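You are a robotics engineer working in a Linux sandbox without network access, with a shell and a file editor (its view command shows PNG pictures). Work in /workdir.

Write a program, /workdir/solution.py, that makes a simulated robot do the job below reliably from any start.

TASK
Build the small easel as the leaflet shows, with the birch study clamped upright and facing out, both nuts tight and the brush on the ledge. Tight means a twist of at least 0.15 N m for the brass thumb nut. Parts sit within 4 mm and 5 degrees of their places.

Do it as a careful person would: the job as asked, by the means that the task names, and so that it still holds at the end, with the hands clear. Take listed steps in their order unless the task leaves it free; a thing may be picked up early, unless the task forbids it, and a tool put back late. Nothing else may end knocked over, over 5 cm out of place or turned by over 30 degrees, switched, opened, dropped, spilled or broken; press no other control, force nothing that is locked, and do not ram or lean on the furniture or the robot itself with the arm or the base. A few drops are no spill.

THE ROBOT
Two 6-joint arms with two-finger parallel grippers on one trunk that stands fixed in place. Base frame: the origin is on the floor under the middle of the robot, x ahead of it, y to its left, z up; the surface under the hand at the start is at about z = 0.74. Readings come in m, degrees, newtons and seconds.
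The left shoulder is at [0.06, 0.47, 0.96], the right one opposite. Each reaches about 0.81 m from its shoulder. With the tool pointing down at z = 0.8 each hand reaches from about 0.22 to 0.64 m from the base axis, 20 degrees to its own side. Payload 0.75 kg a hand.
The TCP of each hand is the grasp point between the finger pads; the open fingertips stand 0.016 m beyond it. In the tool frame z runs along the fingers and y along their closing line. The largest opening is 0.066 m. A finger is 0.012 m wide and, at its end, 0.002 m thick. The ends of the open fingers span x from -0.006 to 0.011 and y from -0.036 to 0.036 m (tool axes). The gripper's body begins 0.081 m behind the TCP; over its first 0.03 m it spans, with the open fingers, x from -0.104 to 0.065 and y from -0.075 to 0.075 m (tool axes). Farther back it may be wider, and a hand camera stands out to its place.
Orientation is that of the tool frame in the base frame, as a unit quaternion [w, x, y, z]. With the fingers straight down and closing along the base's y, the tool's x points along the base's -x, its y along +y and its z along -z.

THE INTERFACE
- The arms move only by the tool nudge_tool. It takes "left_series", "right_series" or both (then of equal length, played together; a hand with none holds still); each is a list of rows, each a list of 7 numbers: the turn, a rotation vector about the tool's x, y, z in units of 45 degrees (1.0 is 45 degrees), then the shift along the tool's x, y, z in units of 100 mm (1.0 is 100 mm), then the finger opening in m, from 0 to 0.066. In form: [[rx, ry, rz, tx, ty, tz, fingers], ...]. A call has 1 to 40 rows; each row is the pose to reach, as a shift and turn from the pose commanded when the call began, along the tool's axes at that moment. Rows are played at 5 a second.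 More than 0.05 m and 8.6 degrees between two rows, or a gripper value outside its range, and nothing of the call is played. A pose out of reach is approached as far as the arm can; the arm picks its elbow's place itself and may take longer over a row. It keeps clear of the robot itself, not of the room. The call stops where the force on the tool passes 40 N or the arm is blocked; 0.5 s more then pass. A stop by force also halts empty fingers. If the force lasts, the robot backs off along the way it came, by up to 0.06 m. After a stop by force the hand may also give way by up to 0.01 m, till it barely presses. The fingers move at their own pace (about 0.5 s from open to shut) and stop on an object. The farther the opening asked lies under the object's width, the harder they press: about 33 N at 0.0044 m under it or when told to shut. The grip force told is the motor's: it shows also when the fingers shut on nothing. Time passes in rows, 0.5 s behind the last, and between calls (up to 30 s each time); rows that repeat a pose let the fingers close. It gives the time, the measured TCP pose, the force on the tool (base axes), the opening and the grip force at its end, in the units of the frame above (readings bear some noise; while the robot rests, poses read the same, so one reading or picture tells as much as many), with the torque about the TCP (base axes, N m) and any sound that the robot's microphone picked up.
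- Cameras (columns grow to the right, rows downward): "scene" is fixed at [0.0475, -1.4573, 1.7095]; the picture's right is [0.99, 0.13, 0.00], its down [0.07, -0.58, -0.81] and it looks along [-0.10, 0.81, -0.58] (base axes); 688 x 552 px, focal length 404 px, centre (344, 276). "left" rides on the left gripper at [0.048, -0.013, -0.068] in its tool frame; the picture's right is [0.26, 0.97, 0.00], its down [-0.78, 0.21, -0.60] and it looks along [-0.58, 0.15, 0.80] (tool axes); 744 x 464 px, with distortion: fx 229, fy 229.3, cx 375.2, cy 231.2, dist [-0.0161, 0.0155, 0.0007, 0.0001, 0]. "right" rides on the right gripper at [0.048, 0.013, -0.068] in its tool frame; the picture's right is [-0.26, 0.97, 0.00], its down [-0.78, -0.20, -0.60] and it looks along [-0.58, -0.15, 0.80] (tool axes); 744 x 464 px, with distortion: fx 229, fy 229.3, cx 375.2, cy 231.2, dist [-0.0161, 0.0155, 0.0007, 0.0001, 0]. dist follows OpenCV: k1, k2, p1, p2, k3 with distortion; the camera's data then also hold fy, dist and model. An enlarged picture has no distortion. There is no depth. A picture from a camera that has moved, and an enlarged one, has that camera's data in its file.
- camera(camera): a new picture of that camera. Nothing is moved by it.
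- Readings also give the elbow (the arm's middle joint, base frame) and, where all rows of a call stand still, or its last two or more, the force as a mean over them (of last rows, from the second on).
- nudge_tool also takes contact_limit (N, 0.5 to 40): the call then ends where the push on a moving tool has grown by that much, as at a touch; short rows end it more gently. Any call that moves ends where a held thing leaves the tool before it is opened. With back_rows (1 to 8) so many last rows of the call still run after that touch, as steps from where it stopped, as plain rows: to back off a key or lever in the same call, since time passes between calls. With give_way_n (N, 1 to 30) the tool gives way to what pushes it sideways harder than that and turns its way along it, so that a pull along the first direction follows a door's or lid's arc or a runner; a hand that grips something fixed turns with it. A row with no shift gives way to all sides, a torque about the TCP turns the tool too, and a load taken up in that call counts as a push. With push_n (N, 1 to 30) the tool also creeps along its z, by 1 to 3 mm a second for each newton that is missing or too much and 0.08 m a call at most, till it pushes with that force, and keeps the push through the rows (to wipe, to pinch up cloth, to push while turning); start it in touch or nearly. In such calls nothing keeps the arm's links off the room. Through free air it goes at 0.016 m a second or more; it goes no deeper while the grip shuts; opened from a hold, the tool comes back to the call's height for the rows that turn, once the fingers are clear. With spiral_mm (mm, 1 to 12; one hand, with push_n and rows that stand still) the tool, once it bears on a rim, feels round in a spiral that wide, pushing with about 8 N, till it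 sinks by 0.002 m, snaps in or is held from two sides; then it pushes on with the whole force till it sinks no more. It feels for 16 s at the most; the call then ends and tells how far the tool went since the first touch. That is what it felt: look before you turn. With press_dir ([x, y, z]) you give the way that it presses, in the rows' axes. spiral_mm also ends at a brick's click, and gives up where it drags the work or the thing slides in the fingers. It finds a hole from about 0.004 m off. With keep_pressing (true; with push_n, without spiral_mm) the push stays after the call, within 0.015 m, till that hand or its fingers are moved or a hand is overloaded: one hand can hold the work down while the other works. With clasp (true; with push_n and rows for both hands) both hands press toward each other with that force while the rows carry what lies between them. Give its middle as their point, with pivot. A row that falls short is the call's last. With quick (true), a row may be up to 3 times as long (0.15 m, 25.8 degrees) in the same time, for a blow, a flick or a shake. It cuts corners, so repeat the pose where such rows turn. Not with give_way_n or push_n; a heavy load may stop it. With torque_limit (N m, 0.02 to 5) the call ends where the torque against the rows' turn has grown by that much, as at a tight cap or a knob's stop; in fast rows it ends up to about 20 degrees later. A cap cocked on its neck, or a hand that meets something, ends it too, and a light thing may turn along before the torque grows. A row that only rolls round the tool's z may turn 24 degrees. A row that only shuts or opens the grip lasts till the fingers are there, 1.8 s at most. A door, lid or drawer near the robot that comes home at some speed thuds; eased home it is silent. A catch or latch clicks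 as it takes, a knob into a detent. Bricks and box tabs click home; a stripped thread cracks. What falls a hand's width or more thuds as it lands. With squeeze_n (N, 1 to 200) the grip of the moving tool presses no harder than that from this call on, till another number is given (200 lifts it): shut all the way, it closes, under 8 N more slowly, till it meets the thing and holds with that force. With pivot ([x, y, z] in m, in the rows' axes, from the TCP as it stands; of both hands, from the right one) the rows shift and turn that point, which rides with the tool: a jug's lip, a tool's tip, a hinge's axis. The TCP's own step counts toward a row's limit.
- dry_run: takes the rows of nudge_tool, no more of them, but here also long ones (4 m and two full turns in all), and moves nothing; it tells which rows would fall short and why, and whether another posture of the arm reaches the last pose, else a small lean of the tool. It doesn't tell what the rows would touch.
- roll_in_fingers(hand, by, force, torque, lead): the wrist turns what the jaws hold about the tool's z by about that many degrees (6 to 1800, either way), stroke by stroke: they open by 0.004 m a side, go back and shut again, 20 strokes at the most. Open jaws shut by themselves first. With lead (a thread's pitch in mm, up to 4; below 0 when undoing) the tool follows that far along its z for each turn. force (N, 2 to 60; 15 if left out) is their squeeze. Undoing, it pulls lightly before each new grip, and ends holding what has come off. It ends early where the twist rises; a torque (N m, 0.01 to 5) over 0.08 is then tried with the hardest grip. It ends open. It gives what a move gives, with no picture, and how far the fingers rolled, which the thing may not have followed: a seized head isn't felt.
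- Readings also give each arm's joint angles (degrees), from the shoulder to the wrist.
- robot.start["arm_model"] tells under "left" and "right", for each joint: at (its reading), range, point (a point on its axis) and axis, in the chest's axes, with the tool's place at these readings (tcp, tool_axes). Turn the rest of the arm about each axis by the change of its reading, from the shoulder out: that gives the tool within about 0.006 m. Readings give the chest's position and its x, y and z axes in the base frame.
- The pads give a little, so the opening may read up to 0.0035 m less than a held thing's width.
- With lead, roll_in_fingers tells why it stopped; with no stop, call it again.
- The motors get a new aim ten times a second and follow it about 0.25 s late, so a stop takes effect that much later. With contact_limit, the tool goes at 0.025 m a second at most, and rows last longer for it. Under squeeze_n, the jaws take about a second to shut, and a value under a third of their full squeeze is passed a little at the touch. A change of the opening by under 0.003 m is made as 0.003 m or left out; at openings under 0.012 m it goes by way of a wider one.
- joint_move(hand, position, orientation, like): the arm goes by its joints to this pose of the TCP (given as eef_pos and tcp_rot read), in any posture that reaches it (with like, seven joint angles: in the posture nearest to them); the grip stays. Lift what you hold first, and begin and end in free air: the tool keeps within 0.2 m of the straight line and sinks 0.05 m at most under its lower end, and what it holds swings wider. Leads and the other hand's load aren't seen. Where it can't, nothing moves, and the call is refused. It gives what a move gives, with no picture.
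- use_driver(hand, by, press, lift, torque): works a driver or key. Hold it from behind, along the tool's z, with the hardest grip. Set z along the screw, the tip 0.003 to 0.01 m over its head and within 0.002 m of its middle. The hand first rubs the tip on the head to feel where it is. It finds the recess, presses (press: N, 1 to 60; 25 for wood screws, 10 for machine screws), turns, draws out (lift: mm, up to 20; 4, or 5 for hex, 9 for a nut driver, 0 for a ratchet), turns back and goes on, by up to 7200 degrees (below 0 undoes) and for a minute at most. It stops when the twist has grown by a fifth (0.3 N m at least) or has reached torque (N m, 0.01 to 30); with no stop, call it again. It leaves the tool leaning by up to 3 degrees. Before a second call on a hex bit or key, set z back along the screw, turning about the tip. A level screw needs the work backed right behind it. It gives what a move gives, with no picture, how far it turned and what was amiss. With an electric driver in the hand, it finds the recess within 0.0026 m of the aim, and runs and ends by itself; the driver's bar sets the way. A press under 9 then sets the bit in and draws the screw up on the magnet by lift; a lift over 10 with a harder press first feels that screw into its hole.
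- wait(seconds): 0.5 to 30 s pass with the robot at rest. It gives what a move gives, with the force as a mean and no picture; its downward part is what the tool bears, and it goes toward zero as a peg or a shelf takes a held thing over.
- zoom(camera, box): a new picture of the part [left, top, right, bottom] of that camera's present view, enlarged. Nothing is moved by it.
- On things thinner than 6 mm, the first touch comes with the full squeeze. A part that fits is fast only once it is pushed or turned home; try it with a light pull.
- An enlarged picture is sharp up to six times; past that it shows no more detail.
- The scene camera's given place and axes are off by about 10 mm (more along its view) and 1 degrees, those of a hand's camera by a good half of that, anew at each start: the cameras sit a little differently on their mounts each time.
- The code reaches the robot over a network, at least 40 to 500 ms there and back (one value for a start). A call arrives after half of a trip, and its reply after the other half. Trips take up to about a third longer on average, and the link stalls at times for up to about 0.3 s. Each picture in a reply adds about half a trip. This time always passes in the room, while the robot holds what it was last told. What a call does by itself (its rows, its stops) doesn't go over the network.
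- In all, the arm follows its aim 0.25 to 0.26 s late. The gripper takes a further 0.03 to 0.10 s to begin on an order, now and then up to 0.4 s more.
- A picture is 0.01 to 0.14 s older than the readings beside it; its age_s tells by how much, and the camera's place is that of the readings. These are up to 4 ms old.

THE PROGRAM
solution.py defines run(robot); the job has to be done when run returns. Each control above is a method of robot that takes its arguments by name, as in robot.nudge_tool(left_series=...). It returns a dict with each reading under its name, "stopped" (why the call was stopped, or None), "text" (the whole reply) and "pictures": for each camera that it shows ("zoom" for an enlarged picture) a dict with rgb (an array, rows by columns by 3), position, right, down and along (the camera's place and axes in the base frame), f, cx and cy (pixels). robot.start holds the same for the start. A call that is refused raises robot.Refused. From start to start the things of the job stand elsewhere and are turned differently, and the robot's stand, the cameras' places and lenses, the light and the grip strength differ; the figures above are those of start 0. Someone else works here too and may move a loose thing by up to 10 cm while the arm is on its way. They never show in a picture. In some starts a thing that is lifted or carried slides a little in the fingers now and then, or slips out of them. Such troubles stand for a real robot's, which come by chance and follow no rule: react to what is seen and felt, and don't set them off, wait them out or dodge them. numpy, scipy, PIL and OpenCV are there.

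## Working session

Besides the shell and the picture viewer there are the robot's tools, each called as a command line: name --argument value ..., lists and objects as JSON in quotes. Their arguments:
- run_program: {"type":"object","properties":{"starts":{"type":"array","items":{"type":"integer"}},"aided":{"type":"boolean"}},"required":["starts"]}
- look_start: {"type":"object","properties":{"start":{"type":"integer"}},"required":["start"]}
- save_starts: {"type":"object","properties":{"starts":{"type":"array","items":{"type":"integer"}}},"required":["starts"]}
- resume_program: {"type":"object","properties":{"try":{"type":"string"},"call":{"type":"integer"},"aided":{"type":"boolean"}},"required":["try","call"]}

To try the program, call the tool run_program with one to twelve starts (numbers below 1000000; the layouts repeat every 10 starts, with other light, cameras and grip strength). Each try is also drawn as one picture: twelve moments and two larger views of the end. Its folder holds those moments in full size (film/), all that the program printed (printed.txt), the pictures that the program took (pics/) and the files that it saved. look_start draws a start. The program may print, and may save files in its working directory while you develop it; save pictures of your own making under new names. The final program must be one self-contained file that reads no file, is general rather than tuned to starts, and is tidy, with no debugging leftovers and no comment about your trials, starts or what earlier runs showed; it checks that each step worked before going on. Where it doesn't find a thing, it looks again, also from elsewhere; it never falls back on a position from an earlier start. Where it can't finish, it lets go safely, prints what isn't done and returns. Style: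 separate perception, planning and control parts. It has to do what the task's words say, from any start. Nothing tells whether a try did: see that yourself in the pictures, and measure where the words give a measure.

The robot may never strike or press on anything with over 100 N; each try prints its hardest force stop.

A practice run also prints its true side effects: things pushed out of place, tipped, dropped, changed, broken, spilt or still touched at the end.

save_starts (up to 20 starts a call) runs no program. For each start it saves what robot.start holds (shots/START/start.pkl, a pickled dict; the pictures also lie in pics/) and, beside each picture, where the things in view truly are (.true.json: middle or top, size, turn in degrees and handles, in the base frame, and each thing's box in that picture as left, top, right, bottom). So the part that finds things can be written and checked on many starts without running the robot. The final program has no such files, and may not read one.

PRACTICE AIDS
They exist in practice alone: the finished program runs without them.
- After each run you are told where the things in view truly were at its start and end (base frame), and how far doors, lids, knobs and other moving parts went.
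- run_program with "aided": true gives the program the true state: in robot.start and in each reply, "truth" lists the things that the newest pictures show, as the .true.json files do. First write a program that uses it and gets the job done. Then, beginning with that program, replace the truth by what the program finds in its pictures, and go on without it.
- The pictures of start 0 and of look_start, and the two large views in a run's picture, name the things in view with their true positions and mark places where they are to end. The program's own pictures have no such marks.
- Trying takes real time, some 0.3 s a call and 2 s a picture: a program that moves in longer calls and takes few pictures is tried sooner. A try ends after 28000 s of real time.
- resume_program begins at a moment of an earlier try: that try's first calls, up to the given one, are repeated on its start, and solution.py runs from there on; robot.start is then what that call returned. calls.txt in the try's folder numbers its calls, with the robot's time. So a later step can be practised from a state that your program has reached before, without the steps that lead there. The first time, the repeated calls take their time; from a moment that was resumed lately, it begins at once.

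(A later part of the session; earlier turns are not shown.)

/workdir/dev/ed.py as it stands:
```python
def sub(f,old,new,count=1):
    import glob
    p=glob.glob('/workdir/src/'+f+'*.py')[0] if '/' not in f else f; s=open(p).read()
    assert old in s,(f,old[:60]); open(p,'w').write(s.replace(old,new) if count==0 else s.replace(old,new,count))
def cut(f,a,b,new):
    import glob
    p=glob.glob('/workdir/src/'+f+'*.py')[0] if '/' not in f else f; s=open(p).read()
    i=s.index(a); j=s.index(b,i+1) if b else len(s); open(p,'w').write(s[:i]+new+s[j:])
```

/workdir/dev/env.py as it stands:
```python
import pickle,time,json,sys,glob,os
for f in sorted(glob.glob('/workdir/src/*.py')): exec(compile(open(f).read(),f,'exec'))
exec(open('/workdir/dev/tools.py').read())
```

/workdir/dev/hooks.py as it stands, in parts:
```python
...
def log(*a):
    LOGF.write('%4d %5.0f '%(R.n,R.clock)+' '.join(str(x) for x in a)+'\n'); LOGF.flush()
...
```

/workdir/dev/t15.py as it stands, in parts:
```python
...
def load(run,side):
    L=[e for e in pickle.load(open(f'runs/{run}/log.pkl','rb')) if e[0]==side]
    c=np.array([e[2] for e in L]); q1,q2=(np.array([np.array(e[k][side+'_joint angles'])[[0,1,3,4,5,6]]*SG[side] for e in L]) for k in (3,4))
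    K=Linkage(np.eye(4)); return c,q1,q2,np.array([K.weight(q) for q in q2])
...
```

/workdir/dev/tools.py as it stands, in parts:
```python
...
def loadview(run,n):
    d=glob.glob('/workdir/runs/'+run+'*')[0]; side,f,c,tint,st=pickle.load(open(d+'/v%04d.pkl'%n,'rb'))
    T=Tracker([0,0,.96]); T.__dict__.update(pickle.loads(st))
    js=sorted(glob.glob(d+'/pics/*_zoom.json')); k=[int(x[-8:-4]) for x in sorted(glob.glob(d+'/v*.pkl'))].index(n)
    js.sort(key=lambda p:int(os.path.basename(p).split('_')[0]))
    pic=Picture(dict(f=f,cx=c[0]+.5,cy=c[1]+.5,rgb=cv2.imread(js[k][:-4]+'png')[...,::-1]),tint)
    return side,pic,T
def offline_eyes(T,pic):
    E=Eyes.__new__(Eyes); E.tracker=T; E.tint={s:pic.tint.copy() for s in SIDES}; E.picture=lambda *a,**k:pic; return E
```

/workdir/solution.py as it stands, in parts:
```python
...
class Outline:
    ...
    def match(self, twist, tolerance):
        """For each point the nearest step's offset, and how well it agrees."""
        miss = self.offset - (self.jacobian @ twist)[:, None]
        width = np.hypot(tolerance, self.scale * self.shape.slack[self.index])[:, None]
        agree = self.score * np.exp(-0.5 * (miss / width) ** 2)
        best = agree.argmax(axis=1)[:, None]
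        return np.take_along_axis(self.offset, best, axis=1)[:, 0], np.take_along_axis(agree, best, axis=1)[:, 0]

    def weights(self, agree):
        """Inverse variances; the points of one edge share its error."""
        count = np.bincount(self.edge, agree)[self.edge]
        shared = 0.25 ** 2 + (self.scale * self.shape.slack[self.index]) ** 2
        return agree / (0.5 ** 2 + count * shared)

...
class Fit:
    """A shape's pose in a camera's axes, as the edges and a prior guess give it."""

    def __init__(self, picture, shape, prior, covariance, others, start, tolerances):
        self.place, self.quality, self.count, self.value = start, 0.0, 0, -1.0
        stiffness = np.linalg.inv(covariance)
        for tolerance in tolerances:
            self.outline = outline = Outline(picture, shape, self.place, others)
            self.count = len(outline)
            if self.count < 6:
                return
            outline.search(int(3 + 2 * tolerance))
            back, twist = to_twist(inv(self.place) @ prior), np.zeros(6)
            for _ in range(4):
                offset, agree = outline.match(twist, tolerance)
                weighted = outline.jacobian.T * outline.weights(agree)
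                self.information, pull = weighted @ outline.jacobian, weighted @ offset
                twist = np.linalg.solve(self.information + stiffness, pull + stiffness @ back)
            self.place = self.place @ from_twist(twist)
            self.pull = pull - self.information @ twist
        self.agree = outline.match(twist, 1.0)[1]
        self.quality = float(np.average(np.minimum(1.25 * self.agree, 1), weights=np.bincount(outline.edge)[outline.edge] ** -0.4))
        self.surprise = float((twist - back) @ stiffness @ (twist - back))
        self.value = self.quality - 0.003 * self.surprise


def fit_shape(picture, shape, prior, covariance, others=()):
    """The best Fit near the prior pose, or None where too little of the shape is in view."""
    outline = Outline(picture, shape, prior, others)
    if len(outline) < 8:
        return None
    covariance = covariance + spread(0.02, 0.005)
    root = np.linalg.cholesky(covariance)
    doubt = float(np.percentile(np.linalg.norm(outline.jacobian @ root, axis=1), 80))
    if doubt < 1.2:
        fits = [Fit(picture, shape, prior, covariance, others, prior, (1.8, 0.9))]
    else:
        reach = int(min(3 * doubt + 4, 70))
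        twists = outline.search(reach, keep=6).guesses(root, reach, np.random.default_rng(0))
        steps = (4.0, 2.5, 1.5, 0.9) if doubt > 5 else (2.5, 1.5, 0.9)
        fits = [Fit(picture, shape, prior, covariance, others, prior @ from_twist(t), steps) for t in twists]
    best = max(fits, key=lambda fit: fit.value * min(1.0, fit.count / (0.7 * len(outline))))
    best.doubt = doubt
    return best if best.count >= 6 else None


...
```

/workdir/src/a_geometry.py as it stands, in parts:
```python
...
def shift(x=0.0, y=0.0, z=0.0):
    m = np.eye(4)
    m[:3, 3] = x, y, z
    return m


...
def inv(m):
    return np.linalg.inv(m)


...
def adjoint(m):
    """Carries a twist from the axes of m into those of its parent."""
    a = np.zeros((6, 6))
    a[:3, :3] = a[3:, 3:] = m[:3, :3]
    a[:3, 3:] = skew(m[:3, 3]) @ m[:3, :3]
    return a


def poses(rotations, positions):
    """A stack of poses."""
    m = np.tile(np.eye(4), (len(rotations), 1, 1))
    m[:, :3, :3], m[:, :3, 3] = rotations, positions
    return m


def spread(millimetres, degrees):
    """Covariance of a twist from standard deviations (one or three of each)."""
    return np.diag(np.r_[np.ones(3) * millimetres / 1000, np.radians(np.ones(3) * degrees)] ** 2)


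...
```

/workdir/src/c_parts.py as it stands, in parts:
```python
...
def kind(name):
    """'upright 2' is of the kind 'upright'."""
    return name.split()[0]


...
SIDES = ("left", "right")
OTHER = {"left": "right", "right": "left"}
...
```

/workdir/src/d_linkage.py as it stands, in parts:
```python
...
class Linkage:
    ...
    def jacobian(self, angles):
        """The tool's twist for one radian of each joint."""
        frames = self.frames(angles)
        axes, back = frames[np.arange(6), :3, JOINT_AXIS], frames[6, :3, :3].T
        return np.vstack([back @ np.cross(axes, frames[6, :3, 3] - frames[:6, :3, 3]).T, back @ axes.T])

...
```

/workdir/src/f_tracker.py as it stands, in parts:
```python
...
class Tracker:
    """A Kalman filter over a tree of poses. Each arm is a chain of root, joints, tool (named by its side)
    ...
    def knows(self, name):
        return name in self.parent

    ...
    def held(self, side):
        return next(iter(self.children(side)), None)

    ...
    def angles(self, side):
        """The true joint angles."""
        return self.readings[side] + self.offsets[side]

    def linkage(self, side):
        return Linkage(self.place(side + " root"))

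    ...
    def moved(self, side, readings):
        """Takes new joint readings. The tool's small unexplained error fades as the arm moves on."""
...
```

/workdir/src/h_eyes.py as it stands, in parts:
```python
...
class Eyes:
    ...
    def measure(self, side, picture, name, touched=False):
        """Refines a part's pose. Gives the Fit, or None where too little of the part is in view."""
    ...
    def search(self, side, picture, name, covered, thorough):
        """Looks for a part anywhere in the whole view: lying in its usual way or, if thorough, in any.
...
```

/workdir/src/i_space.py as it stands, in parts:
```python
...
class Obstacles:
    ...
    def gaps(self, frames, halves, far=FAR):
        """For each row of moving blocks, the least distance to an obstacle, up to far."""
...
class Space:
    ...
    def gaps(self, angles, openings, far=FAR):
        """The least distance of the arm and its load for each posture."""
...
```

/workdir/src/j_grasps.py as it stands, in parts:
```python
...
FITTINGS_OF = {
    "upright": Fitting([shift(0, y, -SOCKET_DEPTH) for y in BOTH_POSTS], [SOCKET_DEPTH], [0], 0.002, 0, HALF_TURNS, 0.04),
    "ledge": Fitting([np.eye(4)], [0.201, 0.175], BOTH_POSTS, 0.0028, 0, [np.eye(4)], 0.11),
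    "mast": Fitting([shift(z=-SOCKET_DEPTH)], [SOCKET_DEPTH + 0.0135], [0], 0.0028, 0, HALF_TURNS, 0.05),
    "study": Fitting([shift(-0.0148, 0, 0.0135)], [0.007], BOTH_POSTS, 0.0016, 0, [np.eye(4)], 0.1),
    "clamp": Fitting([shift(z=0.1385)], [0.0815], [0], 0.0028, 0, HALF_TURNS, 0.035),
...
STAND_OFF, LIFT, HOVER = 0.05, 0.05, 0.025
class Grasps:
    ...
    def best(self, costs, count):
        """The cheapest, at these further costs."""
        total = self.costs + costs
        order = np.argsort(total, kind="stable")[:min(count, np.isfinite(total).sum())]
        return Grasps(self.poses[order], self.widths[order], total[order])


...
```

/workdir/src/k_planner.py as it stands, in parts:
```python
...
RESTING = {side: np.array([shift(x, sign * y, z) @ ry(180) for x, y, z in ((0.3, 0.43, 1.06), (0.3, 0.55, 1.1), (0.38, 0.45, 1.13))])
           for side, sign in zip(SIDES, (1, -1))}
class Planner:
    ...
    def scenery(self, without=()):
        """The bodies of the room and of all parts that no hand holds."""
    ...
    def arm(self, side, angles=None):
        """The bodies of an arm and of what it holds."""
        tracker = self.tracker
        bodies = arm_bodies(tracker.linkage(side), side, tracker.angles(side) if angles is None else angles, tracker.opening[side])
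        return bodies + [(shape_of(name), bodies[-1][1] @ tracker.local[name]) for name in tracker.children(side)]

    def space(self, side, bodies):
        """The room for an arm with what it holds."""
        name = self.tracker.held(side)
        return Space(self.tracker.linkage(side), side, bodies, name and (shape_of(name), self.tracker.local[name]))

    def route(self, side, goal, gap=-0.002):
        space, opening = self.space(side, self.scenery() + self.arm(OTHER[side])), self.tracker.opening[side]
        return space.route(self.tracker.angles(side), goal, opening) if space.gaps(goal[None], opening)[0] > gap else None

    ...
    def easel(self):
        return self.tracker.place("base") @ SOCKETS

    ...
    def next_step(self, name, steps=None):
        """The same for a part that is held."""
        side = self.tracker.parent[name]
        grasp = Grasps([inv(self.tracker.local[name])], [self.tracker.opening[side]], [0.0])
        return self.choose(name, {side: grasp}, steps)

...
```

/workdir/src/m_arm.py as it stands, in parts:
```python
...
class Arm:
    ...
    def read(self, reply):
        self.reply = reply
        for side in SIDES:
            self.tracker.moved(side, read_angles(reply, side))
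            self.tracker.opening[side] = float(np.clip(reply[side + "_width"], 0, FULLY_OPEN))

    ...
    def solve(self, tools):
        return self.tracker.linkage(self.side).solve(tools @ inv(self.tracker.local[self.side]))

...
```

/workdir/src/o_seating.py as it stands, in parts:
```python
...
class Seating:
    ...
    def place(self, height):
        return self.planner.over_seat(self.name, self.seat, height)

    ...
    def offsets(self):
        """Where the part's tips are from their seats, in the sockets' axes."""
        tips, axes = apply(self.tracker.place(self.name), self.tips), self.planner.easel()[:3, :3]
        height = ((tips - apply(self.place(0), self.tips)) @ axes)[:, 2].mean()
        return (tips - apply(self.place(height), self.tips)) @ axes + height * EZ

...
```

View /workdir/runs/018_start4/film.png

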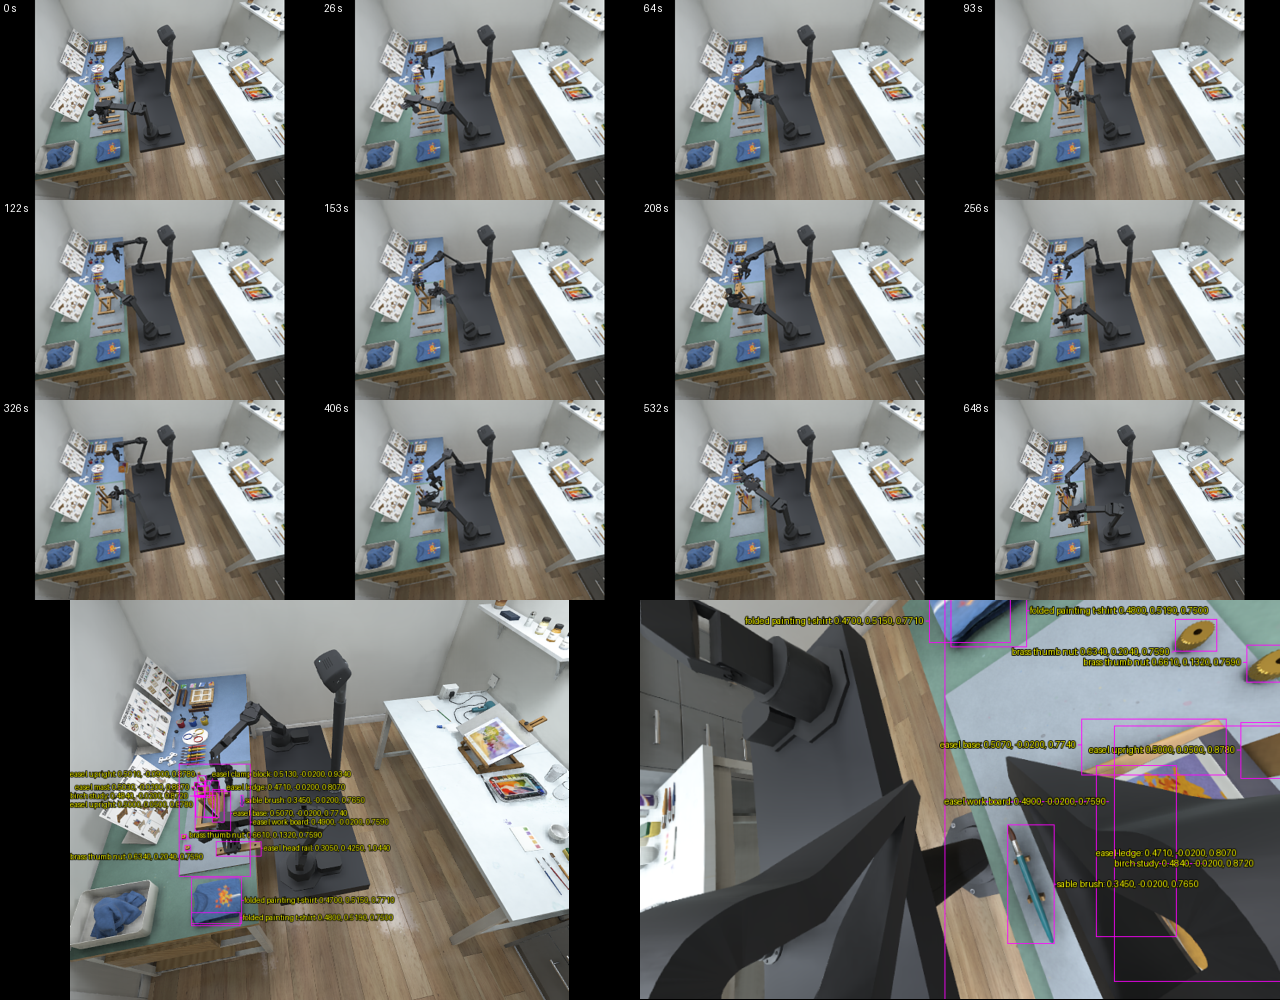

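```bash
cd /workdir; grep "TROUBLE\|PLAN\|STEP" runs/018_start5/log.txt | tail -26 | cut -c1-150 | head -8; cat >> dev/tools.py <<'E'
def loadck(run,n):
    d=pickle.load(open(glob.glob('/workdir/runs/'+run+'*')[0]+'/ck%04d.pkl'%n,'rb')); T=Tracker([0,0,.96]); T.__dict__.update(d['T']); return T
E
cat > dev/t26.py <<'E'
exec(open('dev/env.py').read())
T=loadck(sys.argv[1],int(sys.argv[2])); name=sys.argv[3]; P=Planner(T)
for s in SIDES:
    if not T.held(s): T.moved(s,T.linkage(s).solve(RESTING[s][0])-T.offsets[s])
for k in range(4):
    side,g,step=P.next_step(name)
    goal=T.linkage(side).solve((shift(*P.easel()[:3,2]*(FITTINGS_OF[kind(name)].gates[0]+HOVER)) if step.action=='seat' else np.eye(4))@step.place@g.poses[0])
    sp=P.space(side,P.scenery()+P.arm(OTHER[side])); t=time.time()
    r=P.route(side,goal); print(step.action,T.angles(side).round(),goal.round(),'gaps',sp.gaps(np.array([T.angles(side),goal]),T.opening[side])*1e3,r is not None,'%.1fs'%(time.time()-t))
    print('    ',(sp.gaps(np.linspace(T.angles(side),goal,20),T.opening[side])*1e3).round())
E
python dev/t26.py 018_start8 208 study; ls runs/018_start5/ck* | tail -8
```

```text
 295   548 PLAN upright 1 [left,pinch[  0.3   0.1 124.7] z[1. 0. 0.] y[-0.  1. -0.],seat 0.3] [ -71.   59.   59.   89.   69. -115.]
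 327   592 STEP 2
 327   592 PLAN upright 2 [left,pinch[ 0.  0. 85.] z[1. 0. 0.] y[0. 1. 0.],hand over 1.0] [ -73.   30.   92.  104.   75. -113.]
 338   608 PLAN upright 2 [left,pinch[ 0.7 -0.1 85. ] z[ 1. -0. -0.] y[0. 1. 0.],hand over 0.7] [-40.  44.  68. -83.  79.  72.]
 341   619 TROUBLE the right arm has no free way
 341   619 PLAN upright 2 [left,pinch[ 0.  -0.1 85.4] z[1. 0. 0.] y[-0.  1.  0.],hand over 0.6] [-36.  32.  62. -60.  92.  67.]
 341   619 TROUBLE the left arm has no free way
 341   619 PLAN upright 2 [left,pinch[ 0.  -0.1 85.4] z[1. 0. 0.] y[-0.  1.  0.],hand over 0.6] [-38.  32.  87. -81.  67.  84.]
seat [  -8.   51.   62.   70.   85. -114.] [  21.   33.   93.   92.   65. -115.] gaps [0.24 1.38] False 1.0s
     [  0.   3.   9.  16.  14.  19.  24.  29.  34.  38.  39.  39.  31.  23.  14.   5.  -4. -14. -10.   1.]
seat [  -8.   51.   62.   70.   85. -114.] [  21.   33.   93.   92.   65. -115.] gaps [0.24 1.38] False 0.9s
     [  0.   3.   9.  16.  14.  19.  24.  29.  34.  38.  39.  39.  31.  23.  14.   5.  -4. -14. -10.   1.]
seat [  -8.   51.   62.   70.   85. -114.] [  21.   33.   93.   92.   65. -115.] gaps [0.24 1.38] False 0.8s
     [  0.   3.   9.  16.  14.  19.  24.  29.  34.  38.  39.  39.  31.  23.  14.   5.  -4. -14. -10.   1.]
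seat [  -8.   51.   62.   70.   85. -114.] [  21.   33.   93.   92.   65. -115.] gaps [0.24 1.38] False 0.9s
     [  0.   3.   9.  16.  14.  19.  24.  29.  34.  38.  39.  39.  31.  23.  14.   5.  -4. -14. -10.   1.]
runs/018_start5/ck0145.pkl
runs/018_start5/ck0181.pkl
runs/018_start5/ck0220.pkl
runs/018_start5/ck0256.pkl
runs/018_start5/ck0295.pkl
runs/018_start5/ck0327.pkl
runs/018_start5/ck0338.pkl
runs/018_start5/ck0341.pkl
```

```bash
cd /workdir; python - <<'E'
exec(open('dev/ed.py').read())
sub('e_','''        self.agree = outline.match(twist, 1.0)[1]
        self.quality = float(np.average(np.minimum(1.25 * self.agree, 1), weights=np.bincount(outline.edge)[outline.edge] ** -0.4))
        self.surprise = float((twist - back) @ stiffness @ (twist - back))
        self.value = self.quality - 0.003 * self.surprise
''','''        self.agree = np.minimum(1.25 * outline.match(twist, 1.0)[1], 1)
        self.quality = float(np.average(self.agree, weights=np.bincount(outline.edge)[outline.edge] ** -0.4))
        self.value = self.quality - 0.003 * float((twist - back) @ stiffness @ (twist - back))
        weighted, floor = outline.jacobian.T * outline.weights(np.ones(self.count)), np.linalg.inv(shape.spread(1.5, 2))
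        borne = (weighted * self.agree) @ outline.jacobian
        self.support = float(np.linalg.eigvals(np.linalg.solve(weighted @ outline.jacobian + floor, borne + floor)).real.min())
        about_centre = adjoint(shift(*-shape.centre))[:3]
        self.play = float(np.linalg.eigvalsh(about_centre @ np.linalg.inv(borne + floor / 25) @ about_centre.T)[-1] ** 0.5)
''')
sub('e_','''    """A shape's pose in a camera's axes, as the edges and a prior guess give it."""
''','''    """A shape's pose in a camera's axes, as the edges and a prior guess give it. quality is the share of the edges
    that were found, support that share for the worst-confirmed way of moving, and play how loosely they fix its middle."""
''')
sub('e_','''    best.doubt = doubt
''','')
E
cat > dev/t27.py <<'E'
exec(open('dev/env.py').read()); import re
run=sys.argv[1]; lo,hi=int(sys.argv[2]),int(sys.argv[3]); out={}
for l in open(glob.glob('runs/'+run+'*')[0]+'/log.txt'):
    m=re.search(r'see (\d+) (\w+) (.*)',l)
    if not m or not lo<=int(m[1])<=hi: continue
    side,pic,T=loadview(run,int(m[1])); E=offline_eyes(T,pic)
    for name in re.findall(r'(?:BAD-)?([a-z]+(?: \d)?) \d\.\d\d/',m[3]):
        if not T.knows(name): continue
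        par=T.parent[name]; f=E.measure(side,pic,name,name!='base')
        if f and name!='base' and (par=='room' or par in SIDES): out.setdefault((name,'room' if par=='room' else 'own' if par==side else 'other'),[]).append('%s:%.2f/%.2f/%.1f'%(m[1],f.quality,f.support,f.play*1e3))
for k,v in out.items(): print(k,' '.join(v))
E
python dev/t27.py 018_start5 30 70; python dev/t27.py 018_start4 32 312
```

```text
('upright 1', 'room') 32:0.64/0.00/7.5 35:0.37/0.07/7.5
('upright 1', 'own') 39:0.61/0.01/6.8 42:0.48/0.02/7.5 48:0.49/0.02/7.5 51:0.50/0.02/7.5 56:0.46/0.01/7.5 60:0.47/0.02/7.5 63:0.48/0.02/7.5 68:0.50/0.02/7.5
('upright 1', 'other') 43:0.59/0.03/5.4 49:0.16/0.05/5.9 52:0.12/0.03/5.9 57:0.17/0.04/7.5 61:0.27/0.05/5.6 64:0.37/0.07/4.9 69:0.44/0.06/4.9
('upright 1', 'room') 34:0.98/0.86/2.2 36:0.98/0.91/1.9
('upright 1', 'own') 40:0.85/0.70/4.3 44:0.84/0.63/4.7 50:0.92/0.92/4.7 55:0.92/0.92/4.7 58:0.82/0.57/4.7 61:0.80/0.57/4.7
('upright 1', 'other') 45:0.67/0.44/5.2 51:0.56/0.40/4.6 56:0.76/0.60/2.5 59:0.84/0.64/7.5 62:0.82/0.62/7.5
('upright 2', 'room') 70:0.87/0.70/2.7 73:0.92/0.73/4.9
('upright 2', 'own') 77:0.88/0.69/4.9 80:0.80/0.63/5.0 93:0.90/0.81/1.5 96:0.85/0.67/1.5 100:0.86/0.63/1.5 103:0.84/0.63/1.5 106:0.84/0.61/1.6
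('upright 2', 'other') 83:0.86/0.63/2.1 85:0.82/0.69/2.3 87:0.89/0.83/1.8 97:0.63/0.30/5.5 101:0.62/0.37/3.9 104:0.65/0.51/7.5 107:0.68/0.58/7.5
('ledge', 'room') 115:0.92/0.90/0.2 117:0.91/0.89/0.3
('ledge', 'own') 121:0.86/0.77/0.3 123:0.86/0.77/0.3 135:0.64/0.45/0.4 138:0.64/0.56/0.3 141:0.62/0.44/0.3 144:0.64/0.49/0.3 147:0.61/0.47/0.3 150:0.64/0.46/0.4 153:0.63/0.50/0.3 156:0.62/0.53/0.3 159:0.61/0.31/0.4 162:0.64/0.55/1.1
('ledge', 'other') 126:0.83/0.64/0.8 128:0.78/0.53/1.5 130:0.73/0.52/2.0 139:0.75/0.53/0.4 142:0.75/0.44/0.4 145:0.75/0.46/0.6 148:0.75/0.57/0.7 151:0.77/0.69/0.9 154:0.72/0.57/1.1 157:0.73/0.62/1.4 160:0.79/0.76/1.2 163:0.77/0.73/1.2
('mast', 'room') 171:0.99/0.97/4.8 173:0.78/0.62/7.5
('mast', 'own') 179:0.79/0.60/7.5 182:0.65/0.36/7.5 185:0.63/0.33/7.5 188:0.62/0.32/7.5 191:0.62/0.32/7.5 194:0.64/0.31/7.5
('mast', 'other') 183:0.76/0.64/6.2 186:0.80/0.63/4.6 189:0.84/0.67/7.5 192:0.82/0.67/7.5 195:0.83/0.67/7.5
('study', 'room') 203:0.96/0.86/1.8 205:0.96/0.87/1.3
('study', 'own') 209:0.95/0.88/1.4 211:0.97/0.90/1.6 218:0.87/0.01/5.4 231:0.82/0.22/5.4 234:0.85/0.09/5.6 239:0.92/0.89/6.0 242:0.89/0.84/5.6
('study', 'other') 216:0.91/0.85/0.7 220:0.91/0.18/5.3 222:0.91/0.14/5.2 224:0.92/0.29/4.8 235:0.96/0.81/0.4 240:0.99/0.95/0.6 243:0.99/0.97/0.7
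('clamp', 'room') 251:0.88/0.68/0.3 254:0.86/0.74/0.2
('clamp', 'own') 258:0.85/0.78/0.2 260:0.79/0.59/0.2 272:0.70/0.47/0.2 275:0.74/0.57/0.2 279:0.71/0.49/0.2 282:0.72/0.51/0.2 285:0.65/0.45/0.2 288:0.65/0.38/0.2 291:0.71/0.50/0.2
('clamp', 'other') 263:0.68/0.53/0.4 265:0.68/0.43/0.3 267:0.64/0.48/0.2 276:0.79/0.57/0.4 280:0.76/0.53/0.3 283:0.76/0.51/0.4 286:0.77/0.56/0.5 289:0.78/0.58/0.5 292:0.76/0.57/0.5
('rail', 'room') 300:0.91/0.70/0.2 302:0.92/0.68/0.7
('rail', 'own') 306:0.96/0.87/0.6 308:0.74/0.66/0.7
('rail', 'other') 311:0.73/0.50/2.5
```

```bash
cd /workdir; ls; wc -l src/*.py dev/*.py | tail -60
```

```text
backup
dev
pics
runs
shots
solution.py
src
start0
   107 src/g_finder.py
   201 src/h_eyes.py
   149 src/i_space.py
    97 src/j_grasps.py
   269 src/k_planner.py
   182 src/m_arm.py
   177 src/n_skills.py
   102 src/o_seating.py
    64 src/p_job.py
    77 dev/ba.py
     9 dev/build.py
    27 dev/e1.py
    34 dev/e2.py
    16 dev/e3.py
    17 dev/e4.py
    26 dev/e5.py
    20 dev/e6.py
    27 dev/e7.py
    16 dev/e8.py
    25 dev/e9.py
     8 dev/ed.py
     3 dev/env.py
   114 dev/hooks.py
    37 dev/kin.py
    26 dev/lib0.py
    63 dev/lib1.py
    43 dev/mock.py
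     9 dev/mont.py
    56 dev/parts_p.py
    20 dev/plot.py
    13 dev/t1.py
    12 dev/t10.py
    24 dev/t11.py
    10 dev/t12.py
    22 dev/t13.py
     8 dev/t14.py
    19 dev/t15.py
    22 dev/t16.py
     3 dev/t17.py
     7 dev/t18.py
    18 dev/t19.py
    31 dev/t2.py
     6 dev/t20.py
     5 dev/t21.py
     7 dev/t22.py
     8 dev/t23.py
    14 dev/t24.py
    20 dev/t25.py
    10 dev/t26.py
    11 dev/t27.py
    23 dev/t3.py
     7 dev/t4.py
    43 dev/t5.py
    25 dev/t6.py
     6 dev/t7.py
    36 dev/t8.py
    28 dev/t9.py
    37 dev/tools.py
    10 dev/v.py
  3380 total
```

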